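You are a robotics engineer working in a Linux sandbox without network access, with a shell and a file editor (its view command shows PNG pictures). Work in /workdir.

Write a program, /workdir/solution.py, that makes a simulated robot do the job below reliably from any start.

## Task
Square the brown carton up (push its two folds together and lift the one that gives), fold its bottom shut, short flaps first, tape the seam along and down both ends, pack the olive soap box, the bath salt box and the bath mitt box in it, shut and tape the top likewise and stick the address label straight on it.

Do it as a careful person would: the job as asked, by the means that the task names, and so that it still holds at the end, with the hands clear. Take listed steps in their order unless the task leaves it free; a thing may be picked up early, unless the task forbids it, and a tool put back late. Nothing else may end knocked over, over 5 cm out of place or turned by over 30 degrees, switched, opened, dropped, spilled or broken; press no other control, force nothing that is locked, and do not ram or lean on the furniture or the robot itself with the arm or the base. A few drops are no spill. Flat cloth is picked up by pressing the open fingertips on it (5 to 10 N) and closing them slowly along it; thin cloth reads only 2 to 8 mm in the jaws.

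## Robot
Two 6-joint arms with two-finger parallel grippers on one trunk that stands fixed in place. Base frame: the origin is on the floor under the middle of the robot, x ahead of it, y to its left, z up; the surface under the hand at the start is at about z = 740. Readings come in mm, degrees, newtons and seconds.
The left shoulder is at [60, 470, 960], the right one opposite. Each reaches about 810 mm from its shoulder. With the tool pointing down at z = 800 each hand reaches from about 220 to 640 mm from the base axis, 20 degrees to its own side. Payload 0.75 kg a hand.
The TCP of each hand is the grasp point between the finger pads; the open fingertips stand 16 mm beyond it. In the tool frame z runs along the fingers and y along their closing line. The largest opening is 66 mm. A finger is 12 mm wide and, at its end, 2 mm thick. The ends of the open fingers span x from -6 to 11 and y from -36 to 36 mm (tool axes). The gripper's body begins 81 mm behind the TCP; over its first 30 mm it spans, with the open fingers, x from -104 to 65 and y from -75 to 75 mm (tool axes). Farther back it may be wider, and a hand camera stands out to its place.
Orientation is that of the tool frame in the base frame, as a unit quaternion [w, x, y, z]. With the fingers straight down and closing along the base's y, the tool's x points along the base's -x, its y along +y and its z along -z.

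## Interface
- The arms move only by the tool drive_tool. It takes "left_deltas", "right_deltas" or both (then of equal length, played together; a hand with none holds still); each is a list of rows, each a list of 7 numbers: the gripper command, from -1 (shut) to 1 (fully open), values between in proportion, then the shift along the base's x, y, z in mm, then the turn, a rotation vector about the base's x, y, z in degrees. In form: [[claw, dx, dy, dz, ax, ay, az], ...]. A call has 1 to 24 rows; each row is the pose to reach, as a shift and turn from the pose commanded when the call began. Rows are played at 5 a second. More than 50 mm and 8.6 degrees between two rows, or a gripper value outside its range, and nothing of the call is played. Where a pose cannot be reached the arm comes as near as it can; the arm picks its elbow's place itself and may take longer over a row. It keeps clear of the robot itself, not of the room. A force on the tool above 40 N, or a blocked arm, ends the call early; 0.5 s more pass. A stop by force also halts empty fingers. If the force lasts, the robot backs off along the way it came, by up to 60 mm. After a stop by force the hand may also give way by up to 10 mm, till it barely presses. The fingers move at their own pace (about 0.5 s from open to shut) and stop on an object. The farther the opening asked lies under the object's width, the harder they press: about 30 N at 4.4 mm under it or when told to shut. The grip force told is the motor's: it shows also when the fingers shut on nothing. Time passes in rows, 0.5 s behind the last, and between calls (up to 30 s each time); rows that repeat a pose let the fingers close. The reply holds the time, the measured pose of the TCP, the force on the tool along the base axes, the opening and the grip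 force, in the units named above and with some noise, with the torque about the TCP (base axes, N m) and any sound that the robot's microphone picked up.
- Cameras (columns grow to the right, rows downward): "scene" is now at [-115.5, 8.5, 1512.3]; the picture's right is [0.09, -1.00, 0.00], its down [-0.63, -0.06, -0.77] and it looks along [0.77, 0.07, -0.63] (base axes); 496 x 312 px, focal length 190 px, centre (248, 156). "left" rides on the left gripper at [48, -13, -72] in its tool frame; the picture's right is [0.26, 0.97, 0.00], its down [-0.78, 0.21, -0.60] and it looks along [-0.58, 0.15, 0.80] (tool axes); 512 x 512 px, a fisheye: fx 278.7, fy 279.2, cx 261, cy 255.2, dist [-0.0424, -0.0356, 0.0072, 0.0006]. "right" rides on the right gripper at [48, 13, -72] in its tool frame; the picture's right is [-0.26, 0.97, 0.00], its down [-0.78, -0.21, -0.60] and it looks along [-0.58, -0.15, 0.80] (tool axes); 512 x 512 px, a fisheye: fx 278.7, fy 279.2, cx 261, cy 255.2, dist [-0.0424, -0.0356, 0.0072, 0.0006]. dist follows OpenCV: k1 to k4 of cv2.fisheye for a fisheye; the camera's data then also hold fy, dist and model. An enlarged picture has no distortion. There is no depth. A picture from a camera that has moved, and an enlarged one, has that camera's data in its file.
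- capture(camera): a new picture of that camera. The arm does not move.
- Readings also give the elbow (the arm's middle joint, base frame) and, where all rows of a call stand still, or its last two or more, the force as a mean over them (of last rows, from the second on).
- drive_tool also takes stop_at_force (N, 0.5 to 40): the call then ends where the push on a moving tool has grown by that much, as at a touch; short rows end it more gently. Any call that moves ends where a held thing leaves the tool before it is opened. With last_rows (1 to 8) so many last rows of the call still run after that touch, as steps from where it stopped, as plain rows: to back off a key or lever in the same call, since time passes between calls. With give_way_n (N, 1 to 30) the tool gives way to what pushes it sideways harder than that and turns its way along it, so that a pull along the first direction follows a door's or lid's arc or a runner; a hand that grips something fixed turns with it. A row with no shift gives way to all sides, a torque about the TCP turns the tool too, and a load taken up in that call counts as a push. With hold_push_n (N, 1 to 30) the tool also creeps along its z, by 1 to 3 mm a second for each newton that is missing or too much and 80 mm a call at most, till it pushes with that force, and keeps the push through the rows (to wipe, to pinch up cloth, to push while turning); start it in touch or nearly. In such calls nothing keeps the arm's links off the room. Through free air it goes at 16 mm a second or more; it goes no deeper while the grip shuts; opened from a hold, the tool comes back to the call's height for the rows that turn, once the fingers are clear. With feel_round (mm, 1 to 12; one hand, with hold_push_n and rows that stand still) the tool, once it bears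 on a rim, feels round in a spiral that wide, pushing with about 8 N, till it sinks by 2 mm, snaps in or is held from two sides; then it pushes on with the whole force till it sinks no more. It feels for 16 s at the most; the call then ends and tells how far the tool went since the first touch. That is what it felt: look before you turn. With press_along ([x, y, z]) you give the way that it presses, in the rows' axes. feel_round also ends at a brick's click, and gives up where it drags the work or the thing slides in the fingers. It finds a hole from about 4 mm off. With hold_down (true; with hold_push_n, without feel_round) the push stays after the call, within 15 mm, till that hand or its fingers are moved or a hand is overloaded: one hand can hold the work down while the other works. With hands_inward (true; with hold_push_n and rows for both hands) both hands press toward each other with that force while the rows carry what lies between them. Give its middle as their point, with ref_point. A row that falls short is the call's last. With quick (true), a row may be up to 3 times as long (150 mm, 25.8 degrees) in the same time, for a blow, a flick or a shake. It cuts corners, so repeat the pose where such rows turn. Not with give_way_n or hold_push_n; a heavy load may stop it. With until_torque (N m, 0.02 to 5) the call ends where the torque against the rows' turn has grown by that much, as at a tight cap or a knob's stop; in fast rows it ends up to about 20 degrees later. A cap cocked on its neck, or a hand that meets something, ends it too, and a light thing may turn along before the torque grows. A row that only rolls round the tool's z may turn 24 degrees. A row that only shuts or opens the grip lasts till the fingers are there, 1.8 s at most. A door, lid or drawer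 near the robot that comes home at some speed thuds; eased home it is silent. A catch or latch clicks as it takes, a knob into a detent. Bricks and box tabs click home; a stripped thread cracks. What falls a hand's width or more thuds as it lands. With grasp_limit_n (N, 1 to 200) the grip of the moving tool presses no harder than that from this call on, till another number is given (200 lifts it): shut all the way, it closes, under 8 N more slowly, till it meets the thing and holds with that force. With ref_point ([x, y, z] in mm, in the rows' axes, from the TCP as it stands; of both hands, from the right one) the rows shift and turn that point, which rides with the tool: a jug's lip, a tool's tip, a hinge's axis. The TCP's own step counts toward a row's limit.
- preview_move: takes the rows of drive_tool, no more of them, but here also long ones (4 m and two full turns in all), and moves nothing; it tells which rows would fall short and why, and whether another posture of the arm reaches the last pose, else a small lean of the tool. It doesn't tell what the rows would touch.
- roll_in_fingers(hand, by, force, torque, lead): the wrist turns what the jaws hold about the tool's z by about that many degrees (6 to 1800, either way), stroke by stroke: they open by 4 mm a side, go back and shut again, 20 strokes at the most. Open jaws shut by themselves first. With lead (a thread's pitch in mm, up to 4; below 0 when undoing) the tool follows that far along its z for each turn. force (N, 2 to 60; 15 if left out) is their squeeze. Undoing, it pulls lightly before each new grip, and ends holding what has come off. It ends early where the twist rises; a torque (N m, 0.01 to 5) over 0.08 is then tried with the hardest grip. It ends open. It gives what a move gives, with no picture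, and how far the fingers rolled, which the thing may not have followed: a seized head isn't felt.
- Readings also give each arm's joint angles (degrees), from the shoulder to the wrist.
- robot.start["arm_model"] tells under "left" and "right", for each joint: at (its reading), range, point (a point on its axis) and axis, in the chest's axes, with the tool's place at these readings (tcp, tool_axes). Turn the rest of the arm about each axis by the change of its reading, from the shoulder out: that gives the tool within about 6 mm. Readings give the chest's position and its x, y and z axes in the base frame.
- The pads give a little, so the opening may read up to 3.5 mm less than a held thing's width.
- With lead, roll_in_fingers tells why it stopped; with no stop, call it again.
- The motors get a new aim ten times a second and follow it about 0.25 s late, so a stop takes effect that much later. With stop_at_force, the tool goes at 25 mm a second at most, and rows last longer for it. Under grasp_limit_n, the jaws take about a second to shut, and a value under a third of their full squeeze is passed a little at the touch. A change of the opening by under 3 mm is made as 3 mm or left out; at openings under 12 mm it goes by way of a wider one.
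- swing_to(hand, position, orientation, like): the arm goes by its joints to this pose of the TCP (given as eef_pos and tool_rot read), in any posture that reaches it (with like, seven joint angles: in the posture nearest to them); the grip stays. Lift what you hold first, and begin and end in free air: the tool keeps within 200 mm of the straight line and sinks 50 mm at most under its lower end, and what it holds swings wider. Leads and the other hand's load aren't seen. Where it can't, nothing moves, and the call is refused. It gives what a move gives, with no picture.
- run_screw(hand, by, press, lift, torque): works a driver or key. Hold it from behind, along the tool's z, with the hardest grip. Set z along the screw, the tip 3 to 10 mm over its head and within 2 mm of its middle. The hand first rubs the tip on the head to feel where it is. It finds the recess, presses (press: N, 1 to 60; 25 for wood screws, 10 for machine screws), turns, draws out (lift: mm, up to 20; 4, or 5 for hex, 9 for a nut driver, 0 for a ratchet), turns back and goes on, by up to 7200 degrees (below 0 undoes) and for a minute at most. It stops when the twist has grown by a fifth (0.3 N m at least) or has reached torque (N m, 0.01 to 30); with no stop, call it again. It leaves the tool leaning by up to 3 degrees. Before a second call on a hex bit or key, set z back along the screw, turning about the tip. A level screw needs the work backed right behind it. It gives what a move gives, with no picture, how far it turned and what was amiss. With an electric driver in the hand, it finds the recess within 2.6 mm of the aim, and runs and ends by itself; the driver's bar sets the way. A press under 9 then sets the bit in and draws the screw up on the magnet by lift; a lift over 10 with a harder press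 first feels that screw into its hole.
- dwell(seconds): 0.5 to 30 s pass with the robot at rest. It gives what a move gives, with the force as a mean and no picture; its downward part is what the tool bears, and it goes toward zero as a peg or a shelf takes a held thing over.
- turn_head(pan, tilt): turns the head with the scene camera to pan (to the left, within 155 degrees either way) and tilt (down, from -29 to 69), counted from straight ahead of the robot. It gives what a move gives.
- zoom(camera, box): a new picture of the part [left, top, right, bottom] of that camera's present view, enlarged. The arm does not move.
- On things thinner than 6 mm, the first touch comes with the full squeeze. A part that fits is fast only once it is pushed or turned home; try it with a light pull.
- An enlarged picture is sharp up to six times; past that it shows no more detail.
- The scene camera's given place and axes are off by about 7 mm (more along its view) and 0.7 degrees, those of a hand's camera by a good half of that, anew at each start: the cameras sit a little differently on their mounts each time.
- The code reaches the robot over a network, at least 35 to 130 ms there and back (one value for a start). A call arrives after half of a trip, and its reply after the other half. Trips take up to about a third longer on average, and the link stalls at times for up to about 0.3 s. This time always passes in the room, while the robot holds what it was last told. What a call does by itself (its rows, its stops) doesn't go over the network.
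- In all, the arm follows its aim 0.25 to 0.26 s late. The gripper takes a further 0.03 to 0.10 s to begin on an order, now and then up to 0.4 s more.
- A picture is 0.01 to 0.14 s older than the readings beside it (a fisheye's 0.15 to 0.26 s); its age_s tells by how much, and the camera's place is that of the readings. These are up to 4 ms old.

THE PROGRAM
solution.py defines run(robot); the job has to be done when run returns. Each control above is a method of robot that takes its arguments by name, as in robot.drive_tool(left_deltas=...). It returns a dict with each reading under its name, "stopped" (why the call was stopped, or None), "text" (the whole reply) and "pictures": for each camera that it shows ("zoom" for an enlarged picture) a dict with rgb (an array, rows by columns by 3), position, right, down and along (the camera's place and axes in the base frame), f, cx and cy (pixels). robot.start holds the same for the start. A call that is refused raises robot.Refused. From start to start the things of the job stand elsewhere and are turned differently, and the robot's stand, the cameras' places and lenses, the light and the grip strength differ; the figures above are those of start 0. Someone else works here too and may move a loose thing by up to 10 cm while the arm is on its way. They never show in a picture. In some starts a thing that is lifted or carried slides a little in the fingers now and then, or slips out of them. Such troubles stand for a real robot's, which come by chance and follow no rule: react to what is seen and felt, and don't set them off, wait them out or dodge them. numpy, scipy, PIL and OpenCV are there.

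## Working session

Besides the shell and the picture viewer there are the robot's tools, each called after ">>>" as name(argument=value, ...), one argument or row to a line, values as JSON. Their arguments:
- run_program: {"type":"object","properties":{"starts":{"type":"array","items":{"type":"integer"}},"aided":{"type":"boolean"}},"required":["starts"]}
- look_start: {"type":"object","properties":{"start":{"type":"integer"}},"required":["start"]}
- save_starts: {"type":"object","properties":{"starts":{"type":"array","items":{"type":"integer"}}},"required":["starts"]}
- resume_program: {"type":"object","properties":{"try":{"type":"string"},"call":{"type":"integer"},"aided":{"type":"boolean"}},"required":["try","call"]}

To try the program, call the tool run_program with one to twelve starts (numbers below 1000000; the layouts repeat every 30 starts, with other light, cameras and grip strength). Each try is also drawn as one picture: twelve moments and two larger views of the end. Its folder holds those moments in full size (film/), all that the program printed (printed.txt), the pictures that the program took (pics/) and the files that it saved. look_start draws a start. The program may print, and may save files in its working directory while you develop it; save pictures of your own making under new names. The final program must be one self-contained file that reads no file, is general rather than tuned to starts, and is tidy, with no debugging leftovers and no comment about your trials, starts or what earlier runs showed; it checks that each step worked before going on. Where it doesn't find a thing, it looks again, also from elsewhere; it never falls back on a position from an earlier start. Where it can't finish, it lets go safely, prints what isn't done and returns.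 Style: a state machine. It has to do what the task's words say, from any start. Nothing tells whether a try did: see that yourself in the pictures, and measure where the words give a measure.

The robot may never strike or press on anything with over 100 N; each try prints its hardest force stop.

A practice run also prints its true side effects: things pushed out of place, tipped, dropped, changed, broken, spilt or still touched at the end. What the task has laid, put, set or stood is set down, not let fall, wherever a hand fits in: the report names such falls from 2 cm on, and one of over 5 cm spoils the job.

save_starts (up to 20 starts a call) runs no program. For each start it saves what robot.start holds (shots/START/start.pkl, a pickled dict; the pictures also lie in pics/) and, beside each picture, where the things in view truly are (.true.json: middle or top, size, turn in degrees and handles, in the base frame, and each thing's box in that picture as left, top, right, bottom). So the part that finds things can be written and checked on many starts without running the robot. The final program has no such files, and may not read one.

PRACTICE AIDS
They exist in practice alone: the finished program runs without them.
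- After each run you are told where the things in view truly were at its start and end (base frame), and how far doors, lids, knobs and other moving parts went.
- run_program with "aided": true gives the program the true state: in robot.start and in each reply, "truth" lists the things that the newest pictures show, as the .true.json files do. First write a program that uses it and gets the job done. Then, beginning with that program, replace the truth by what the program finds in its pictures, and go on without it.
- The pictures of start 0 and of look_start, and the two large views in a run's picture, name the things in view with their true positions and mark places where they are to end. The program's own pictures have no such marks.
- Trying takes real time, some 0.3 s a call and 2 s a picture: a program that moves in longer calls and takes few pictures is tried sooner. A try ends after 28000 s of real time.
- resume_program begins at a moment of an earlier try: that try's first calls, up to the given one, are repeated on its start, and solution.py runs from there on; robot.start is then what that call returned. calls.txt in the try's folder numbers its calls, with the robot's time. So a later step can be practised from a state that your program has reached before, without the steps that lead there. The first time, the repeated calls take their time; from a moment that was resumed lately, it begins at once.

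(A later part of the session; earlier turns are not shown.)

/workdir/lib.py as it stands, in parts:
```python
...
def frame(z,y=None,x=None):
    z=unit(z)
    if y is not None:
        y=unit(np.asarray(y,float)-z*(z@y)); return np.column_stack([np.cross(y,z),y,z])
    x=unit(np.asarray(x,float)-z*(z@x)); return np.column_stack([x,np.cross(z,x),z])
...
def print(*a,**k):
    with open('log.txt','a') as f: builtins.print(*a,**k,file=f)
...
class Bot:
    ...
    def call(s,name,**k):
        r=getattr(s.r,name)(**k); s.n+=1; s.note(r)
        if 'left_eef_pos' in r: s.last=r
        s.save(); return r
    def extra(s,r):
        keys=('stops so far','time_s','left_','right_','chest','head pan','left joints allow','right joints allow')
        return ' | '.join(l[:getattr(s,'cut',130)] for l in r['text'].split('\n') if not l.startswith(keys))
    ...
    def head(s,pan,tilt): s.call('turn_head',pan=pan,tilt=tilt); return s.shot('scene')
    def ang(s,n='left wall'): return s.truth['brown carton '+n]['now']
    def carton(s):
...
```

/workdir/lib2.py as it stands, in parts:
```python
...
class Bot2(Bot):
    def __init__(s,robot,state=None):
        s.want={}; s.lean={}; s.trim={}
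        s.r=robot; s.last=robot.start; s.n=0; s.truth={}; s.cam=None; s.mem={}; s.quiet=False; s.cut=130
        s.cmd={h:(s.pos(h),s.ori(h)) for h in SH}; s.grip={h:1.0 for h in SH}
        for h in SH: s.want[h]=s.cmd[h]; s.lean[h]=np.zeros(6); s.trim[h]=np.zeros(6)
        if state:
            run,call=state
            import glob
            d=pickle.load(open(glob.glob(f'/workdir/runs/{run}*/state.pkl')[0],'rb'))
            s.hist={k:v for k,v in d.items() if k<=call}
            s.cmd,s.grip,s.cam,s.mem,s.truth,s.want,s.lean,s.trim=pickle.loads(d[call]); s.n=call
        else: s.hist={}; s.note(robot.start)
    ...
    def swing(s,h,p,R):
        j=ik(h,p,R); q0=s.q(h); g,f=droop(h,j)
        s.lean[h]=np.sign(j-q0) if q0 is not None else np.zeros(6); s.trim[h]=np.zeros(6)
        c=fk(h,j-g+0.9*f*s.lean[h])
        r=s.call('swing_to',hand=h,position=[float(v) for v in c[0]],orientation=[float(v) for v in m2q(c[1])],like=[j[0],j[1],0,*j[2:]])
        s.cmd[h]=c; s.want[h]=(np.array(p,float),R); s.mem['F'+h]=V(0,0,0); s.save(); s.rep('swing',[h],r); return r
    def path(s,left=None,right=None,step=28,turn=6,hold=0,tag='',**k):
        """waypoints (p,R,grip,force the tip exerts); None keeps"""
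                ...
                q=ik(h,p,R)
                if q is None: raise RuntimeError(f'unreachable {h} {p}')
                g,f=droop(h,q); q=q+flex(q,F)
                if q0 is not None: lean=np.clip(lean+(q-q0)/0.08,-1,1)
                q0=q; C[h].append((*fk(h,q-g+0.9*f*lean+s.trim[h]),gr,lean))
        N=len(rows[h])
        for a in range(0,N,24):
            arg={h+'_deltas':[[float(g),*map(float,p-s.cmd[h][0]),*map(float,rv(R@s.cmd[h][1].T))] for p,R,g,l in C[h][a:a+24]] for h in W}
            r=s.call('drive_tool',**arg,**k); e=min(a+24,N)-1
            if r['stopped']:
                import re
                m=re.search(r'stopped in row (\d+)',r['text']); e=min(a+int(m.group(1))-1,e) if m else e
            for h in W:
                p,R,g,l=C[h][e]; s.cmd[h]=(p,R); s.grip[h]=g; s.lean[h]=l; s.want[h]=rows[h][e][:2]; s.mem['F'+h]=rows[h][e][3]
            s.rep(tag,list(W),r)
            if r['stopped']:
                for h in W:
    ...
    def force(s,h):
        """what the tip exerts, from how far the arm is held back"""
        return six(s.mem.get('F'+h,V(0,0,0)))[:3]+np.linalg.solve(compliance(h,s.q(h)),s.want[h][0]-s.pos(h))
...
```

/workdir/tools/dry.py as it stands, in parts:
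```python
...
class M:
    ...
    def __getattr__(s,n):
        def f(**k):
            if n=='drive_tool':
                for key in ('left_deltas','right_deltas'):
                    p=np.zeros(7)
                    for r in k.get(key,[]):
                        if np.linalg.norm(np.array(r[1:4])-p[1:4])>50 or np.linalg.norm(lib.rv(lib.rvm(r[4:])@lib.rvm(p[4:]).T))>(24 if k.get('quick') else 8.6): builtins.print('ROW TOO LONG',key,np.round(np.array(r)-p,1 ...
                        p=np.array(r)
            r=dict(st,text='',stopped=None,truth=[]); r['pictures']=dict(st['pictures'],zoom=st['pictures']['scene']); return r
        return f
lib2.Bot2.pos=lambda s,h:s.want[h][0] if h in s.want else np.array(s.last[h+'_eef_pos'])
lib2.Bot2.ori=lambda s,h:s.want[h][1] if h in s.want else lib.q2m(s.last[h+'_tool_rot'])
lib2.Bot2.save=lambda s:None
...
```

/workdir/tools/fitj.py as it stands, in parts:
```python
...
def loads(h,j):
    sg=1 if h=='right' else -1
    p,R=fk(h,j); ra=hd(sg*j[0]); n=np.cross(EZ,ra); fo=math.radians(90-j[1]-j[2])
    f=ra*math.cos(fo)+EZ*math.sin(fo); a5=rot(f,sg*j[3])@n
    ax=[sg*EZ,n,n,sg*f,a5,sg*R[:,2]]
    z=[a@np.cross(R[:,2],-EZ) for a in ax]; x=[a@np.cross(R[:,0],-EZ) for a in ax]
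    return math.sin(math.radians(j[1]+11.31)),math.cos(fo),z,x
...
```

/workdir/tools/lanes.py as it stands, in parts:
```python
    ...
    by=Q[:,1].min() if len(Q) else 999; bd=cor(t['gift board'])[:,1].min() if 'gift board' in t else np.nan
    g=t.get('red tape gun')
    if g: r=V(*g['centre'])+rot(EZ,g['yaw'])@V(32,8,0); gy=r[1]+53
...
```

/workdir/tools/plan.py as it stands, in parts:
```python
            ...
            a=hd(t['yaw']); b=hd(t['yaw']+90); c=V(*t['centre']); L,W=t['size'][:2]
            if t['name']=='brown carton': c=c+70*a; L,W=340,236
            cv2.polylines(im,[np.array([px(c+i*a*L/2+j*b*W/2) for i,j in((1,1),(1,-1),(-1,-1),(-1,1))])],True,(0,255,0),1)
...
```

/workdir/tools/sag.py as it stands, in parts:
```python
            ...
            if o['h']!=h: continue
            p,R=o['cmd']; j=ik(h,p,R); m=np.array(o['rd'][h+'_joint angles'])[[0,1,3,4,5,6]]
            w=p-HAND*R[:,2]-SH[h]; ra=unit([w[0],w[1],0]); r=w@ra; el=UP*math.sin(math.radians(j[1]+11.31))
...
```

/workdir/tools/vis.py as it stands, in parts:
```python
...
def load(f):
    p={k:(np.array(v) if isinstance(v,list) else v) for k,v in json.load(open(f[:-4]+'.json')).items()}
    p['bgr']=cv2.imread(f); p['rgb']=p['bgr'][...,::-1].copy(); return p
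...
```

```bash
mkdir -p /workdir/src; cd /workdir/src; cat > a_base.py <<'EOF'
"""Squares a flat carton, tapes its bottom, packs three boxes, tapes its top and labels it.

Millimetres, degrees and newtons throughout, in the robot's base frame.
"""
import math
from dataclasses import dataclass, field, replace

import cv2
import numpy as np
from scipy.optimize import least_squares
from scipy.spatial.transform import Rotation

# ---------------------------------------------------------------- geometry

EX, EY, EZ = np.eye(3)
LEFT, RIGHT = "left", "right"


class Trouble(Exception):
    """A step cannot be done as things stand."""


def vec(*values):
    return np.array(values, float)


def norm(v):
    return float(np.linalg.norm(v))


def unit(v):
    return np.asarray(v, float) / norm(v)


def sin(angle):
    return math.sin(math.radians(angle))


def cos(angle):
    return math.cos(math.radians(angle))


def heading(angle):
    return vec(cos(angle), sin(angle), 0)


def bearing(v):
    return math.degrees(math.atan2(v[1], v[0]))


def wrap(angle, period=360.0):
    return (angle + period / 2) % period - period / 2


def turn_by(rotvec):
    return Rotation.from_rotvec(rotvec, degrees=True).as_matrix()


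def turn(axis, angle):
    return turn_by(unit(axis) * angle)


def turn_between(start, end):
    return Rotation.from_matrix(end @ start.T).as_rotvec(degrees=True)


def tool(azimuth, tilt, roll=0.0):
    """Fingers down, their tips swung out by tilt toward azimuth, rolled about themselves."""
    return turn(EZ, azimuth) @ turn(EY, 180 - tilt) @ turn(EZ, roll)


def tool_along(fingers, closing):
    z = unit(fingers)
    y = unit(closing - z * (z @ closing))
    return np.column_stack([np.cross(y, z), y, z])


def wrench(force, lever=(0, 0, 0)):
    return np.concatenate([force, np.cross(lever, force)])


# ---------------------------------------------------------------- arms

TABLE = 740.0
TIP = 16.0
OPENING = 66.0
SHUT, OPEN = -1.0, 1.0
UPPER_ARM, FOREARM, HAND, ELBOW_OFFSET = 305.9, 300.0, 199.7, 11.31
JOINT_LOW, JOINT_HIGH = vec(-175, -102, 14, -172, -103, -172), vec(175, 69, 176, 172, 124, 172)
JOINT_STIFFNESS = vec(55, 265, 227, 25, 110, 10) * math.radians(1) * 1000
NO_LOAD = np.zeros(6)


def jaws(width):
    return float(np.clip(2 * width / OPENING - 1, SHUT, OPEN))


@dataclass
class Aim:
    """A waypoint: TCP pose, grip and the wrench that the hand exerts. None keeps the last value."""
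    pos: np.ndarray = None
    rot: np.ndarray = None
    grip: float = None
    load: np.ndarray = None

    def after(self, last):
        pairs = zip(vars(self).values(), vars(last).values())
        return Aim(*(old if new is None else new for new, old in pairs))

    def toward(self, other, share):
        return Aim(self.pos + share * (other.pos - self.pos),
                   turn_by(share * turn_between(self.rot, other.rot)) @ self.rot,
                   other.grip, self.load + share * (other.load - self.load))


def tip_at(point, rot, force=(0, 0, 0), grip=None):
    """Aim that puts the fingertips at point, where they exert force."""
    lever = TIP * rot[:, 2]
    return Aim(point - lever, rot, grip, wrench(np.asarray(force, float), lever))


class Arm:
    """Kinematics of one arm, and the commands that make up for its sag, friction and softness."""

    def __init__(self, side):
        self.side = side
        self.sign = 1 if side == RIGHT else -1
        self.shoulder = vec(60, -470 * self.sign, 960)
        self.pos = self.rot = self.joints = self.width = None
        self.aim = self.planned = self.sent = None
        self.drag, self.trim = np.zeros(6), np.zeros(6)

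    def read(self, reply):
        w, x, y, z = reply[self.side + "_tool_rot"]
        self.pos = np.array(reply[self.side + "_eef_pos"], float)
        self.rot = Rotation.from_quat([x, y, z, w]).as_matrix()
        self.joints = np.delete(np.array(reply[self.side + "_joint angles"], float), 2)
        self.width = reply[self.side + "_width"]

    def adopt_reading(self, grip):
        self.aim = Aim(self.pos, self.rot, grip, NO_LOAD)
        self.planned = self.joints
        self.sent = (self.pos, self.rot)

    @property
    def tip(self):
        return self.pos + TIP * self.rot[:, 2]

    @property
    def lag(self):
        return self.aim.pos - self.pos

    def chain(self, q):
        """TCP position and rotation, and each joint's axis and a point on it."""
        base = turn(EZ, self.sign * q[0])
        out, across = base[:, 0], base[:, 1]
        rise, pitch = 90 - ELBOW_OFFSET - q[1], 90 - q[1] - q[2]
        elbow = self.shoulder + UPPER_ARM * (out * cos(rise) + EZ * sin(rise))
        forearm = base @ turn(EY, -pitch) @ turn(EX, self.sign * q[3])
        wrist = elbow + FOREARM * forearm[:, 0]
        rot = forearm @ turn(EY, q[4] + 90) @ turn(EZ, self.sign * q[5])
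        axes = np.array([self.sign * EZ, across, across, self.sign * forearm[:, 0], forearm[:, 1],
                         self.sign * rot[:, 2]])
        points = np.array([self.shoulder, self.shoulder, elbow, wrist, wrist, wrist])
        return wrist + HAND * rot[:, 2], rot, axes, points

    def solve(self, pos, rot, near=None):
        """Joint angles for a pose, or None; the wrist is bent down, or as it is in near."""
        reach = pos - HAND * rot[:, 2] - self.shoulder
        span = norm(reach)
        if not 60 < span < UPPER_ARM + FOREARM - 1:
            return None
        lift = math.acos((UPPER_ARM ** 2 + span ** 2 - FOREARM ** 2) / (2 * UPPER_ARM * span))
        bend = math.acos((UPPER_ARM ** 2 + FOREARM ** 2 - span ** 2) / (2 * UPPER_ARM * FOREARM))
        rise = math.degrees(math.asin(reach[2] / span) + lift)
        pitch = rise - 180 + math.degrees(bend)
        local = (turn(EZ, bearing(reach)) @ turn(EY, -pitch)).T @ rot
        options = []
        for side in (1, -1):
            flex = side * math.degrees(math.acos(np.clip(local[0, 2], -1, 1)))
            twist = math.degrees(math.atan2(side * local[1, 2], -side * local[2, 2]))
            roll = bearing(((turn(EX, twist) @ turn(EY, flex + 90)).T @ local)[:, 0])
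            options.append(vec(self.sign * bearing(reach), 90 - ELBOW_OFFSET - rise,
                               rise + ELBOW_OFFSET - pitch, self.sign * twist, flex, self.sign * roll))
        q = options[0] if near is None else min(options, key=lambda o: abs(wrap(o[3] - near[3])))
        return q if np.all((JOINT_LOW < q) & (q < JOINT_HIGH)) else None

    def reaches(self, aims, near=None):
        for aim in aims:
            q = self.solve(aim.pos, aim.rot, near)
            if q is None or (near is not None and np.abs(q - near).max() > 150):
                return False
            near = q
        return True

    def yielding(self, q, load):
        """How far the joints give under a load."""
        pos, _, axes, points = self.chain(q)
        return (np.cross(axes, pos - points) @ load[:3] + axes @ load[3:]) / JOINT_STIFFNESS

    def sag_and_friction(self, q):
        _, rot, axes, _ = self.chain(q)
        z, x = axes @ np.cross(EZ, rot[:, 2]), axes @ np.cross(EZ, rot[:, 0])
        upper, fore = sin(q[1] + ELBOW_OFFSET), sin(q[1] + q[2])
        sag = vec(0, 0.948 * upper + 0.78 * fore + 0.132 * z[2] - 0.168, 0.228 * fore + 0.138 * z[2] + 0.168,
                  0.468 * z[3] - 0.048 * x[3] - 0.03, 0.14 * z[4] - 0.077 * x[4] - 0.017, -0.17 * x[5] - 0.02)
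        friction = vec(0.13, 0.216 + 0.519 * abs(sag[1]), 0.42, 0.15 + 0.19 * abs(sag[3]), 0.23, 0.14)
        return sag, 0.9 * friction

    def advance(self, aim, q=None):
        """Take aim as the next one, and return the pose to command for it."""
        q = self.solve(aim.pos, aim.rot, self.planned) if q is None else q
        if q is None:
            raise Trouble(f"the {self.side} arm cannot reach {np.round(aim.pos)}")
        loaded = q + self.yielding(q, aim.load)
        travel = loaded - self.planned - self.yielding(self.planned, self.aim.load)
        self.drag = np.clip(self.drag + travel / 0.08, -1, 1)
        self.aim, self.planned = aim, q
        sag, friction = self.sag_and_friction(q)
        return self.chain(loaded - sag + friction * self.drag + self.trim)[:2]

    def correct(self):
        """Learn from where the joints have come to rest."""
        q = self.solve(self.pos, self.rot, self.planned)
        error = self.planned - (self.joints if q is None else q)
        for j in np.flatnonzero(np.abs(error) > 0.05):
            if error[j] * self.drag[j] > 0 and abs(self.drag[j]) > 0.5:
                self.trim[j] += np.clip(error[j], -1.5, 1.5)
            else:
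                self.drag[j] = 0.8 * np.sign(error[j])


class Rig:
    """Both arms of the robot."""

    ROWS = 24

    def __init__(self, robot):
        self.robot = robot
        self.left, self.right = Arm(LEFT), Arm(RIGHT)
        self.read(robot.start)
        for arm in self.arms:
            arm.adopt_reading(jaws(arm.width))

    @property
    def arms(self):
        return self.left, self.right

    def read(self, reply):
        for arm in self.arms:
            arm.read(reply)
        return reply

    def wait(self, seconds):
        self.read(self.robot.dwell(seconds=seconds))

    def swing(self, arm, aim, near=None):
        """Through free air, by the joints."""
        aim = replace(aim.after(arm.aim), grip=arm.aim.grip)
        q = arm.solve(aim.pos, aim.rot, near)
        if q is None:
            raise Trouble(f"the {arm.side} arm cannot reach {np.round(aim.pos)}")
        arm.trim = np.zeros(6)
        arm.sent = pos, rot = arm.advance(aim, q)
        x, y, z, w = Rotation.from_matrix(rot).as_quat().tolist()
        reply = self.read(self.robot.swing_to(hand=arm.side, position=pos.tolist(), orientation=[w, x, y, z],
                                              like=np.insert(q, 2, 0).tolist()))
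        self.check(reply, [arm])

    def move(self, routes, step=28.0, swivel=6.0, pause=0, **options):
        """Drive the arms along their waypoints together, in rows of at most step and swivel."""
        routes = {arm: route if isinstance(route, list) else [route] for arm, route in routes.items()}
        rows = {arm: [] for arm in routes}
        for i in range(max(map(len, routes.values()))):
            legs = {arm: (arm.aim, route[min(i, len(route) - 1)].after(arm.aim)) for arm, route in routes.items()}
            count = max(max(norm(b.pos - a.pos) / step, norm(turn_between(a.rot, b.rot)) / swivel,
                            norm(b.load[:3] - a.load[:3]) / 4, 1) for a, b in legs.values())
            count = math.ceil(count - 1e-6)
            for arm, (a, b) in legs.items():
                for j in range(count):
                    rows[arm].append((*arm.advance(a.toward(b, (j + 1) / count)), b.grip))
        self.play({arm: poses + poses[-1:] * pause for arm, poses in rows.items()}, options)

    def glide(self, arm, aim, near=None, step=24.0, swivel=6.0):
        """Gently by the joints, also from one bend of the wrist to the other."""
        first, last, start = arm.aim, aim.after(arm.aim), arm.planned
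        end = arm.solve(last.pos, last.rot, near)
        if end is None:
            raise Trouble(f"the {arm.side} arm cannot reach {np.round(last.pos)}")
        fine = [arm.chain(start + share * (end - start)) for share in np.linspace(0, 1, 21)]
        pace = max(max(norm(b[0] - a[0]) / step, norm(turn_between(a[1], b[1])) / swivel)
                   for a, b in zip(fine, fine[1:]))
        count = math.ceil(max(20 * pace, np.abs(end - start).max() / 8, 1))
        rows = []
        for share in np.linspace(0, 1, count + 1)[1:]:
            q = start + share * (end - start)
            rows.append((*arm.advance(Aim(*arm.chain(q)[:2], last.grip, first.toward(last, share).load), q), last.grip))
        self.play({arm: rows}, {})

    def play(self, rows, options):
        for first in range(0, len(next(iter(rows.values()))), self.ROWS):
            deltas = {}
            for arm, poses in rows.items():
                part = poses[first:first + self.ROWS]
                deltas[arm.side + "_deltas"] = [
                    [float(grip), *(pos - arm.sent[0]).tolist(), *turn_between(arm.sent[1], rot).tolist()]
                    for pos, rot, grip in part]
                arm.sent = part[-1][:2]
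            self.check(self.read(self.robot.drive_tool(**deltas, **options)), rows)

    def check(self, reply, arms):
        if reply["stopped"] or "out of reach" in reply["text"]:
            for arm in arms:
                arm.adopt_reading(arm.aim.grip)
            raise Trouble(f"a move was stopped ({reply['stopped'] or 'out of reach'})")

    def go(self, arm, *route, **options):
        self.move({arm: list(route)}, **options)

    def shift(self, arm, offset, **options):
        self.go(arm, Aim(arm.aim.pos + offset), **options)

    def grip(self, arm, grip, **options):
        self.go(arm, Aim(grip=grip), pause=4, **options)

    def settle(self, *arms, tolerance=1.0):
        for _ in range(4):
            astray = [arm for arm in arms if norm(arm.lag) > tolerance]
            if not astray:
                return
            for arm in astray:
                arm.correct()
            self.move({arm: Aim() for arm in astray})

    def press(self, arm, force):
        """Push with the fingertips from where they are."""
        self.go(arm, tip_at(arm.pos + TIP * arm.aim.rot[:, 2], arm.aim.rot, force))

    def relax(self, *arms):
        self.move({arm: Aim(load=NO_LOAD) for arm in arms})

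EOF
cat > c_job.py <<'EOF'

# ---------------------------------------------------------------- the job

PARKED = {LEFT: vec(250, 650, 1100), RIGHT: vec(250, -650, 1100)}
SPRING_BACK = 52.0


def first_reachable(arm, routes, near=None):
    for route in routes:
        if arm.reaches(route, near):
            return route
    raise Trouble(f"the work is out of the {arm.side} arm's reach")


class Job:
    """The state machine: each state is a method that does one step and names the next."""

    def __init__(self, robot, eye=None):
        self.rig = Rig(robot)
        self.left, self.right = self.rig.arms
        self.eye = eye or Eye(robot)
        self.carton = None
        self.state = "survey"

    def step(self):
        self.state = getattr(self, self.state)()

    def park(self, *arms):
        for arm in arms:
            self.rig.swing(arm, Aim(PARKED[arm.side], tool(0, 0), load=NO_LOAD))

    def arrive(self, arm, aim, height=110.0):
        """Swing in above aim, and come down to it."""
        above = next(a for a in (replace(aim, pos=aim.pos + EZ * height * share) for share in (1, 0.8, 0.6, 0))
                     if arm.reaches([a]) or a.pos[2] == aim.pos[2])
        self.rig.swing(arm, above)
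        self.rig.go(arm, aim)

    def touch_down(self, arm, point, rot):
        """Lower the shut fingertips onto a level face at point; returns the height that they read there."""
        self.rig.go(arm, tip_at(point + 8 * EZ, rot))
        for depth in (2.5, 5, 7.5, 10):
            self.rig.go(arm, tip_at(point - depth * EZ, rot), step=4, pause=1)
            if arm.tip[2] - (point[2] - depth) > 2.0:
                return arm.tip[2]
        raise Trouble("the fingers found no surface")

    def survey(self):
        self.park(self.left, self.right)
        self.eye.survey()
        self.carton = self.eye.flat_carton()
        return "raise_flap"

    def raise_flap(self):
        """Hold the carton down and bend its upper bottom flap up, to bare the lower one."""
        rig, left, right, carton = self.rig, self.left, self.right, self.carton
        u, v, _ = carton.axes.T
        spot = carton.point(80, 5, 10)
        toward = bearing(spot - right.shoulder)
        hold, = first_reachable(right, ([tip_at(spot + 10 * EZ, tool(toward + 25, tilt), grip=SHUT)]
                                        for tilt in (35, 42, 48, 54)))
        self.arrive(right, hold)
        self.touch_down(right, spot + 1.5 * EZ, hold.rot)
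        rig.press(right, -20 * EZ)

        rot = tool(bearing(v), 44, 90)
        hinge = carton.point(60, -HEIGHT / 2, 0)
        self.arrive(left, tip_at(hinge - (FLAP + 16) * v + 15 * EZ, rot, grip=SHUT))
        hinge[2] = self.touch_down(left, hinge - (FLAP + 16) * v + (1.4 - CARD) * EZ, rot) - 1.4
        rig.go(left, tip_at(hinge - (FLAP + 12) * v + 8 * EZ, rot), step=4)
        rig.settle(left)
        rig.go(left, tip_at(hinge - (FLAP - 6) * v + 8 * EZ, rot), tip_at(hinge - (FLAP - 6) * v + 8 * EZ, rot, 3 * v),
               tip_at(hinge - (FLAP - 6) * v + 3.6 * EZ, rot, 3 * v), step=3)
        hinge += v * ((left.tip - hinge) @ v + FLAP - 1)

        def arc(angle, radius, inward, onward):
            out, on = sin(angle) * EZ - cos(angle) * v, sin(angle) * v + cos(angle) * EZ
            return tip_at(hinge + 5.6 * EZ + radius * out, rot, onward * on - inward * out)

        rig.go(left, *(arc(a, FLAP - 5, 4, min(4, a / 4)) for a in (6, 15, 25, 35, 45, 60, 75, 90)), step=4)
        rig.go(left, *(arc(a, FLAP - 9, 0, 0) for a in (75, 60, 45, 30)), step=7)
        rig.shift(left, -35 * v)
        rig.relax(right)
        rig.shift(right, 90 * EZ)
        self.carton = self.eye.carton(replace(carton, flaps={**carton.flaps, BACK_BOTTOM: -41.0}))
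        return "open_carton"

    def shear(self, goal, pin_at):
        """Pin the front flap, push the right fold toward the left one and lift it, till the walls stand at goal."""
        rig, left, right, carton = self.rig, self.left, self.right, self.carton
        u, v, _ = carton.axes.T
        rot = tool(bearing(v), 46, 90)
        spot = carton.point(pin_at, -HEIGHT / 2 - FLAP + 11, 1.4)
        self.arrive(left, tip_at(spot - 35 * v + 12 * EZ, rot, grip=SHUT))
        self.touch_down(left, spot, rot)
        rig.press(left, -18 * EZ)

        hinge = carton.point(LENGTH / 2, -34 if carton.shear < 10 else -10, 0)

        def arc(angle, radius, inward=0.0, onward=0.0):
            out, on = cos(angle) * u + sin(angle) * EZ, cos(angle) * EZ - sin(angle) * u
            toward = np.interp(angle, (10, 90), (bearing(-u), bearing(hinge - right.shoulder) + 15))
            rot = tool(toward, np.interp(angle, (10, 60, 140), (8, 35, 52)), 90)
            return tip_at(hinge + radius * out, rot, onward * on - inward * out, SHUT)

        if carton.shear < 10:
            start = arc(0, WIDTH + 14)
            self.arrive(right, replace(start, pos=start.pos + 10 * EZ))
            hinge[2] = self.touch_down(right, hinge + (WIDTH + 14) * u - CARD * EZ, start.rot) + CARD
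            rig.go(right, arc(0.4, WIDTH + 12), step=4)
            rig.settle(right)
            rig.go(right, arc(0.4, WIDTH), arc(0.4, WIDTH, 6), step=4)
            hinge += u * np.clip((right.tip - hinge) @ u - WIDTH - 2, -10, 10)
            route = [arc(a, WIDTH, 6, 2) for a in (5, 10, 20, 30)]
            route += [arc(a, WIDTH - 3, 3, 2) for a in (45, 60, 75, goal)]
        else:
            self.arrive(right, arc(carton.shear - 12, WIDTH + 25))
            route = [arc(carton.shear - 10, WIDTH - 6)]
            route += [arc(a - 3, WIDTH - 8, 1, 5) for a in np.linspace(carton.shear, goal, 9)[1:]]
        rig.go(right, *route, step=6)
        self.eye.note("pushed")
        rest = goal - SPRING_BACK
        rig.go(right, *(arc(a, WIDTH - 4) for a in np.linspace(goal, rest - 12, 6)[1:]), arc(rest - 14, WIDTH + 25), step=12)
        rig.relax(left)
        rig.go(left, tip_at(spot + 6 * EZ, rot), tip_at(spot - 35 * v + 25 * EZ, rot))
        rig.shift(right, 70 * EZ)
        self.park(right)
        self.carton = self.eye.carton(replace(carton, shear=rest))

    def open_carton(self):
        self.shear(92, 62)
        return "make_room"

    def carry_by_flap(self, goal, lift):
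        """Take the carton by its back bottom flap and set it down as goal."""
        rig, left, carton = self.rig, self.left, self.carton
        hinge, along, out, normal = carton.flap_frame(BACK_BOTTOM)
        u = carton.axes[:, 0]
        hinge = hinge + u * ((carton.middle - hinge) @ u)
        rot = tool_along(-out * cos(18) + u * sin(18), -normal)
        grasp = Aim(hinge + 45 * out, rot, jaws(46), NO_LOAD)
        self.arrive(left, replace(grasp, pos=grasp.pos - 55 * rot[:, 2]), 70)
        rig.settle(left)
        rig.go(left, grasp, step=12)
        rig.grip(left, SHUT)
        if not 0.8 < left.width < 8:
            raise Trouble("the flap is not between the fingers")
        swing = turn_between(carton.axes, goal.axes)

        def carried(share, height):
            spin = turn_by(share * swing)
            middle = carton.middle + share * (goal.middle - carton.middle) + height * EZ
            return Aim(middle + spin @ (grasp.pos - carton.middle), spin @ rot, SHUT)

        rig.go(left, *(carried(share, lift) for share in np.linspace(0, 1, 7)), step=15, swivel=5)
        rig.settle(left, tolerance=2)
        self.eye.note("carried")
        rig.go(left, carried(1, 8), carried(1, -2), step=5)
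        rig.grip(left, jaws(30))
        rig.shift(left, -55 * left.aim.rot[:, 2], step=12)

    def make_room(self):
        goal = replace(self.carton, origin=vec(430, self.eye.lane_middle(), TABLE + CARD), axes=turn(EZ, -90))
        self.carry_by_flap(goal, 25)
        self.rig.shift(self.left, 40 * EZ)
        self.park(self.left)
        self.carton = self.eye.carton(goal)
        return "square"

    def square(self):
        self.shear(90 + SPRING_BACK, -45)
        return "stand_up"

    def stand_up(self):
        goal = self.carton.standing(self.eye.work_spot(), WORK_HEADING, bottom_up=True)
        self.carry_by_flap(goal, 45)
        self.park(self.left)
        self.carton = self.eye.carton(goal)
        return None
EOF
cat > b_model.py <<'EOF'

# ---------------------------------------------------------------- the things

LENGTH, WIDTH, HEIGHT, FLAP, CARD = 200.0, 140.0, 96.0, 70.0, 3.5
FRONT, RIGHT_WALL, BACK, LEFT_WALL = range(4)
BOTTOM, TOP = -1, 1
BACK_BOTTOM = (BACK, BOTTOM)
WORK_HEADING = 130.0


@dataclass
class Carton:
    """Origin: middle of the front wall's inner face. Axes: along it, bottom to top, and inward."""
    origin: np.ndarray
    axes: np.ndarray
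    shear: float = 2.0
    flaps: dict = field(default_factory=lambda: {(w, e): 0.0 for w in range(4) for e in (BOTTOM, TOP)})

    def point(self, u, v, w):
        return self.origin + self.axes @ vec(u, v, w)

    @property
    def middle(self):
        return self.point(WIDTH / 2 * cos(self.shear), 0, WIDTH / 2 * sin(self.shear))

    def wall_frame(self, wall):
        """Middle of a wall's inner face, the vector along it and its outward normal."""
        long, short = self.axes @ vec(LENGTH, 0, 0), self.axes @ vec(cos(self.shear), 0, sin(self.shear)) * WIDTH
        along, across = ((long, -short), (short, long), (-long, short), (-short, -long))[wall]
        return self.middle + across / 2, along, np.cross(self.axes[:, 1], unit(along))

    def flap_frame(self, flap):
        """Middle of a flap's hinge, the vector along it, the way to its free edge and its outward normal."""
        middle, along, normal = self.wall_frame(flap[0])
        axial, angle = flap[1] * self.axes[:, 1], self.flaps[flap]
        return (middle + axial * HEIGHT / 2, along, axial * cos(angle) - normal * sin(angle),
                normal * cos(angle) + axial * sin(angle))

    def standing(self, spot, direction, bottom_up):
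        u, v = -heading(direction), -EZ if bottom_up else EZ
        moved = replace(self, origin=np.zeros(3), axes=np.column_stack([u, v, np.cross(u, v)]))
        height = HEIGHT / 2 + (FLAP if bottom_up else 2 * CARD)
        return replace(moved, origin=vec(spot[0], spot[1], TABLE + height) - moved.middle)

EOF
cat > ../dev.py <<'EOF'
"""dev harness: builds the program from src/, logs, saves the job at each state, resumes"""
import sys,os,glob,pickle,types,builtins,traceback,re
import numpy as np
np.set_printoptions(precision=1,suppress=True,linewidth=200)
def source(): return ''.join(open(f).read() for f in sorted(glob.glob('/workdir/src/[a-z]_*.py')))
M=types.ModuleType('prog'); sys.modules['prog']=M
open('/tmp/prog.py','w').write(source()); exec(compile(source(),'/tmp/prog.py','exec'),M.__dict__)
from prog import *
def log(*a):
    with open('log.txt','a') as f: builtins.print(*a,file=f)
M.print=log
def ii(v): return '('+','.join(str(int(round(x))) for x in v)+')'
class Tap:
    live=None
    def __init__(s,robot): Tap.live=robot; s.n=0; s.truth={}; s.loud=False; s.rig=None; s.note(robot.start)
    @property
    def start(s): return Tap.live.start
    @property
    def Refused(s): return Tap.live.Refused
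    def note(s,r):
        for t in r.get('truth') or []: s.truth[t['name']]=dict(t,call=s.n)
    def __getattr__(s,name):
        if name.startswith('__'): raise AttributeError(name)
        def f(**k):
            r=getattr(Tap.live,name)(**k); s.n+=1; s.note(r); s.last=r if 'left_eef_pos' in r else None
            x=' | '.join(l[:200] for l in r['text'].split('\n') if l and not l.startswith(('stops so far','time_s','left_','right_','chest','head pan','left joints allow','right joints allow')))
            if name in('drive_tool','swing_to','dwell') and (s.loud or x):
                o=f'[{s.n}] {name[:5]}'
                for a in s.rig.arms:
                    if a.side+'_deltas' in k or k.get('hand')==a.side:
                        p=np.array(r[a.side+'_eef_pos']); o+=f" {a.side[0].upper()} p{ii(p)} e{np.round(p-a.aim.pos,1)} F{ii(r[a.side+'_force'])} w{r[a.side+'_width']:.1f}"
                log(o,x)
            return r
        return f
NAMES={FRONT:'front',RIGHT_WALL:'right',BACK:'back',LEFT_WALL:'left'}
def true_carton(tap,prior):
    T={k[13:]:t for k,t in tap.truth.items() if k.startswith('brown carton') and t['call']==tap.n}
    c=replace(prior,flaps=dict(prior.flaps))
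    for w in ('left wall','right wall'):
        if w in T: c.shear=T[w]['now']
    if 'back wall' in T: c.shear=180-T['back wall']['now']
    obs=[]
    for w,n in NAMES.items():
        k=n+' wall' if w else ''
        if k in T: obs.append((w,None,np.array(T[k]['centre'],float)))
        for e,m in ((BOTTOM,'bottom'),(TOP,'top')):
            t=T.get(f'{n} {m} flap')
            if t: c.flaps[w,e]=t['now']; obs.append((w,e,np.array(t['centre'],float)))
    def mk(x): return replace(c,origin=prior.origin+x[:3],axes=turn_by(x[3:])@prior.axes)
    def res(x):
        d=mk(x); o=[x*1e-3]
        for w,e,p in obs:
            if e is None: m,a,n=d.wall_frame(w); o.append(m+n*CARD/2-p)
            else: h,a,out,n=d.flap_frame((w,e)); o.append(h+out*FLAP/2+n*CARD/2-p)
        return np.concatenate(o)
    r=least_squares(res,np.zeros(6),loss='soft_l1',f_scale=1.5); d=mk(r.x); d.err=np.abs(r.fun).max(); d.seen=len(obs); return d
def show(c): return f"mid{ii(c.middle)} u{bearing(c.axes[:,0]):.0f} uz={np.degrees(np.arcsin(c.axes[2,0])):.0f} vz={np.degrees(np.arcsin(np.clip(c.axes[2,1],-1,1))):.0f} th={c.shear:.0f} B{ii([c.flaps[w,BOTTOM] for w in range(4)])} T{ii([c.flaps[w,TOP] for w in range(4)])}"
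def proj(p,X):
    d=np.asarray(X,float)-p['position']; x,y,z=d@p['right'],d@p['down'],d@p['along']
    return np.stack([p['cx']+p['f']*x/z,p['cy']+p['f']*y/z],-1)
class TrueEye:
    def __init__(s,tap): s.tap=tap; s.last=None
    def survey(s):
        s.tap.turn_head(pan=0,tilt=50); s.cam={k:v for k,v in s.tap.capture(camera='scene')['pictures']['scene'].items() if k!='rgb'}
    def zoom(s,X,half=250):
        c=proj(s.cam,X); h=half*s.cam['f']/((np.asarray(X)-s.cam['position'])@s.cam['along']); v=h*312/496
        c=np.clip(c,[h,v],[496-h,312-v])
        return s.tap.zoom(camera='scene',box=[int(c[0]-h),int(c[1]-v),int(c[0]+h),int(c[1]+v)])['pictures']['zoom']
    def flat_carton(s):
        t=s.tap.truth['brown carton']; s.last=Carton(vec(*t['centre'][:2],TABLE+CARD),turn(EZ,t['yaw'])); return s.last
    def carton(s,prior,tag='look'):
        s.zoom(prior.middle,300); c=true_carton(s.tap,prior); log(f'  {tag}[{s.tap.n}]',show(c),f'err {c.err:.0f} n{c.seen}')
        if tag=='look':
            k=int(np.argmax(np.abs(prior.axes[2]))); up=np.sign(prior.axes[2,k])*EZ
            ax=np.cross(c.axes[:,k],up); m=c.middle
            if norm(ax)>1e-9: c.axes=turn(ax,np.degrees(np.arcsin(min(1,norm(ax)))))@c.axes
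            c.origin=c.origin+m-c.middle; c.origin[2]=prior.origin[2]; s.last=c
        return c
    def note(s,tag): s.carton(s.last,tag)
    def lane(s):
        T=s.tap.truth; g=T['red tape gun']; gy=(vec(*g['centre'])+turn(EZ,g['yaw'])@vec(32,8,0))[1]+53
        ys=[t['centre'][1]-abs(sin(t['yaw']))*t['size'][0]/2-abs(cos(t['yaw']))*t['size'][1]/2 for k,t in T.items() if k.endswith(' box')]
        return gy,min(ys)
    def lane_middle(s): return sum(s.lane())/2
    def work_spot(s): return vec(385,max(-20,s.lane()[0]+135),TABLE)
def go(robot,resume=None,until=None,loud=(),first=None,eye=TrueEye):
    """resume=(run prefix,call); stops before state until"""
    if resume:
        Tap.live=robot; saves=pickle.load(open(glob.glob(f'/workdir/runs/{resume[0]}*/state.pkl')[0],'rb'))
        saves={k:v for k,v in saves.items() if k<=resume[1]}; job=pickle.loads(saves[resume[1]]); tap=job.rig.robot
        if first: job.state=first
    else:
        saves={}; tap=Tap(robot); job=Job(tap,eye(tap) if eye else None); tap.rig=job.rig
    try:
        while True:
            saves[tap.n]=pickle.dumps(job); pickle.dump(saves,open('state.pkl','wb')); log(f'== {job.state} @{tap.n}')
            if job.state is None or job.state==until: break
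            tap.loud=job.state in loud or loud=='all'; job.step()
    except Exception as e:
        log('!!',repr(e),[f'{f.name}:{f.lineno}' for f in traceback.extract_tb(e.__traceback__)][2:])
    return job
EOF
cd ..; cat > tools/dry2.py <<'EOF'
"""kinematic dry run of the src/ program over starts: dry2.py start.. (U=state to stop at, V=1 to print the log)"""
import sys,os,pickle,glob,json; sys.path.insert(0,'/workdir')
os.makedirs('/tmp/dry',exist_ok=True); os.chdir('/tmp/dry')
from dev import *
import dev
class Fake:
    class Refused(Exception): pass
    def __init__(s,st): s.start=st; s.rig=None
    def __getattr__(s,n):
        def f(**k):
            for key in ('left_deltas','right_deltas'):
                p=np.zeros(7)
                for r in k.get(key,[]):
                    if norm(np.array(r[1:4])-p[1:4])>50 or norm(turn_between(turn_by(p[4:]),turn_by(r[4:])))>8.6: log('!! ROW TOO LONG',key,np.round(np.array(r)-p,1))
                    p=np.array(r)
            r=dict(s.start,text='',stopped=None,truth=[]); r['pictures']=dict(s.start['pictures'],zoom=s.start['pictures']['scene']); return r
        return f
orig=Arm.read
def read(a,reply):
    if a.aim is None: return orig(a,reply)
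    a.pos,a.rot,a.joints=a.aim.pos,a.aim.rot,a.planned; a.width=(a.aim.grip+1)*33 if a.aim.grip>-1 else getattr(a,'dry_width',3.0)
    a.worst=min(getattr(a,'worst',99),np.minimum(a.planned-JOINT_LOW,JOINT_HIGH-a.planned).min())
Arm.read=read
def td(j,arm,point,rot): j.rig.go(arm,tip_at(point,rot)); return point[2]
Job.touch_down=td
class DryEye(TrueEye):
    def carton(s,prior,tag=''): return prior
    def note(s,tag): pass
for st_no in map(int,sys.argv[1:]):
    open('log.txt','w').close()
    st=pickle.load(open(f'/workdir/shots/{st_no}/start.pkl','rb')); st['truth']=json.load(open(f'/workdir/shots/{st_no}/all.json'))
    job=go(Fake(st),eye=DryEye,until=os.environ.get('U'))
    L=open('log.txt').read().strip().split('\n')
    if os.environ.get('V'): print('\n'.join(L))
    else: print(st_no,[l for l in L if l.startswith('==')][-1],*[l[:200] for l in L if l.startswith('!!')][:3])
EOF
python3 - <<'EOF'
import json,glob
for s in range(30):
    T={}
    for f in glob.glob(f'/workdir/shots/{s}/pics/*.true.json'):
        d=json.load(open(f)); d=d if isinstance(d,list) else d['things']
        for t in d: T[t['name']]=t
    json.dump(list(T.values()),open(f'/workdir/shots/{s}/all.json','w'))
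    miss=[n for n in ('brown carton','red tape gun','olive soap box','bath salt box','bath mitt box','address label','label feeder','gift board') if n not in T]
    if miss: print(s,miss,[k for k in T if k.startswith('brown')][:3] if 'brown carton' in miss else '')
EOF
python3 tools/dry2.py 3
```

```text
0 ['label feeder'] 
1 ['label feeder', 'gift board'] 
2 ['brown carton', 'label feeder'] ['brown carton inside', 'brown carton back bottom flap', 'brown carton back wall']
3 ['brown carton', 'label feeder'] ['brown carton inside', 'brown carton back bottom flap', 'brown carton back wall']
4 ['label feeder'] 
5 ['label feeder', 'gift board'] 
6 ['label feeder'] 
7 ['label feeder'] 
8 ['brown carton', 'label feeder'] ['brown carton inside', 'brown carton back bottom flap', 'brown carton back wall']
9 ['brown carton', 'label feeder', 'gift board'] ['brown carton inside', 'brown carton back bottom flap', 'brown carton front bottom flap']
10 ['label feeder'] 
11 ['brown carton', 'label feeder'] ['brown carton inside', 'brown carton back bottom flap', 'brown carton left bottom flap']
12 ['label feeder'] 
13 ['label feeder'] 
14 ['label feeder'] 
15 ['brown carton', 'label feeder'] ['brown carton inside', 'brown carton back wall', 'brown carton back bottom flap']
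16 ['label feeder'] 
17 ['label feeder'] 
18 ['label feeder'] 
19 ['brown carton', 'label feeder'] ['brown carton inside', 'brown carton back bottom flap', 'brown carton back wall']
20 ['label feeder'] 
21 ['brown carton'] ['brown carton inside', 'brown carton back wall', 'brown carton back top flap']
22 ['label feeder'] 
24 ['brown carton', 'label feeder'] ['brown carton inside', 'brown carton back wall', 'brown carton back top flap']
25 ['brown carton', 'label feeder'] ['brown carton inside', 'brown carton back bottom flap', 'brown carton back wall']
26 ['brown carton', 'label feeder'] ['brown carton inside', 'brown carton left bottom flap', 'brown carton back bottom flap']
27 ['label feeder'] 
28 ['brown carton', 'label feeder'] ['brown carton inside', 'brown carton back bottom flap', 'brown carton back wall']
29 ['label feeder'] 
3 == survey @0 !! KeyError('brown carton') ['survey:436', 'flat_carton:70']
```

```bash
cd /workdir; python3 - <<'EOF'
s=open('dev.py').read()
s=s.replace("""t=s.tap.truth['brown carton']; s.last=Carton(vec(*t['centre'][:2],TABLE+CARD),turn(EZ,t['yaw'])); return s.last""","""T=s.tap.truth; yaw=T['brown carton inside']['yaw']
        c=vec(*T['brown carton']['centre']) if 'brown carton' in T else vec(*T['brown carton back wall']['centre'])-140*heading(yaw)
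        s.last=Carton(vec(*c[:2],TABLE+CARD),turn(EZ,yaw)); return s.last""")
open('dev.py','w').write(s)
EOF
python3 tools/dry2.py $(seq 0 29)
```

```text
0 == raise_flap @4 !! Trouble("the work is out of the right arm's reach") ['raise_flap:445', 'first_reachable:397']
1 == stand_up @59 !! Trouble('the left arm cannot reach [358.  62. 970.]') ['stand_up:561', 'carry_by_flap:540', 'go:318', 'move:281', 'advance:214']
2 == stand_up @59 !! Trouble('the left arm cannot reach [358.   7. 970.]') ['stand_up:561', 'carry_by_flap:540', 'go:318', 'move:281', 'advance:214']
3 == stand_up @59 !! Trouble('the left arm cannot reach [353. -30. 964.]') ['stand_up:561', 'carry_by_flap:540', 'go:318', 'move:281', 'advance:214']
4 == stand_up @59 !! Trouble('the left arm cannot reach [358. 128. 970.]') ['stand_up:561', 'carry_by_flap:540', 'go:318', 'move:281', 'advance:214']
5 == stand_up @59 !! Trouble('the left arm cannot reach [358.  43. 970.]') ['stand_up:561', 'carry_by_flap:540', 'go:318', 'move:281', 'advance:214']
6 == stand_up @59 !! Trouble('the left arm cannot reach [358.   6. 970.]') ['stand_up:561', 'carry_by_flap:540', 'go:318', 'move:281', 'advance:214']
7 == stand_up @59 !! Trouble('the left arm cannot reach [358. 134. 970.]') ['stand_up:561', 'carry_by_flap:540', 'go:318', 'move:281', 'advance:214']
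8 == make_room @35 !! Trouble('the left arm cannot reach [388. -12. 921.]') ['make_room:549', 'carry_by_flap:527', 'arrive:422', 'go:318', 'move:281', 'advance:214']
9 == raise_flap @4 !! Trouble('the left arm cannot reach [ 334. -135.  770.]') ['raise_flap:453', 'arrive:421', 'swing:262']
10 == stand_up @59 !! Trouble('the left arm cannot reach [358. 174. 970.]') ['stand_up:561', 'carry_by_flap:540', 'go:318', 'move:281', 'advance:214']
11 == stand_up @59 !! Trouble('the left arm cannot reach [353. -12. 964.]') ['stand_up:561', 'carry_by_flap:540', 'go:318', 'move:281', 'advance:214']
12 == stand_up @59 !! Trouble('the left arm cannot reach [353.  -5. 964.]') ['stand_up:561', 'carry_by_flap:540', 'go:318', 'move:281', 'advance:214']
13 == stand_up @59 !! Trouble('the left arm cannot reach [358.  62. 970.]') ['stand_up:561', 'carry_by_flap:540', 'go:318', 'move:281', 'advance:214']
14 == stand_up @59 !! Trouble('the left arm cannot reach [358.  33. 970.]') ['stand_up:561', 'carry_by_flap:540', 'go:318', 'move:281', 'advance:214']
15 == stand_up @59 !! Trouble('the left arm cannot reach [358.   4. 970.]') ['stand_up:561', 'carry_by_flap:540', 'go:318', 'move:281', 'advance:214']
16 == raise_flap @4 !! Trouble('the left arm cannot reach [ 296. -103.  770.]') ['raise_flap:453', 'arrive:421', 'swing:262']
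17 == stand_up @59 !! Trouble('the left arm cannot reach [358.  52. 970.]') ['stand_up:561', 'carry_by_flap:540', 'go:318', 'move:281', 'advance:214']
18 == stand_up @59 !! Trouble('the left arm cannot reach [358.  59. 970.]') ['stand_up:561', 'carry_by_flap:540', 'go:318', 'move:281', 'advance:214']
19 == stand_up @59 !! Trouble('the left arm cannot reach [358.  94. 970.]') ['stand_up:561', 'carry_by_flap:540', 'go:318', 'move:281', 'advance:214']
20 == stand_up @59 !! Trouble('the left arm cannot reach [358.  17. 970.]') ['stand_up:561', 'carry_by_flap:540', 'go:318', 'move:281', 'advance:214']
21 == raise_flap @4 !! Trouble('the left arm cannot reach [279. 272. 770.]') ['raise_flap:453', 'arrive:422', 'go:318', 'move:281', 'advance:214']
22 == stand_up @59 !! Trouble('the left arm cannot reach [358. 106. 970.]') ['stand_up:561', 'carry_by_flap:540', 'go:318', 'move:281', 'advance:214']
23 == stand_up @59 !! Trouble('the left arm cannot reach [358.  35. 970.]') ['stand_up:561', 'carry_by_flap:540', 'go:318', 'move:281', 'advance:214']
24 == make_room @35 !! Trouble('the left arm cannot reach [372. 145. 888.]') ['make_room:549', 'carry_by_flap:540', 'go:318', 'move:281', 'advance:214']
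25 == make_room @35 !! Trouble('the left arm cannot reach [336. -24. 944.]') ['make_room:549', 'carry_by_flap:527', 'arrive:422', 'go:318', 'move:281', 'advance:214']
26 == stand_up @59 !! Trouble('the left arm cannot reach [358.  48. 970.]') ['stand_up:561', 'carry_by_flap:540', 'go:318', 'move:281', 'advance:214']
27 == raise_flap @4 !! Trouble('the right arm cannot reach [506.  77. 767.]') ['raise_flap:448', 'td:24', 'go:318', 'move:281', 'advance:214']
28 == stand_up @59 !! Trouble('the left arm cannot reach [358.  71. 970.]') ['stand_up:561', 'carry_by_flap:540', 'go:318', 'move:281', 'advance:214']
29 == stand_up @59 !! Trouble('the left arm cannot reach [358.  68. 970.]') ['stand_up:561', 'carry_by_flap:540', 'go:318', 'move:281', 'advance:214']
```

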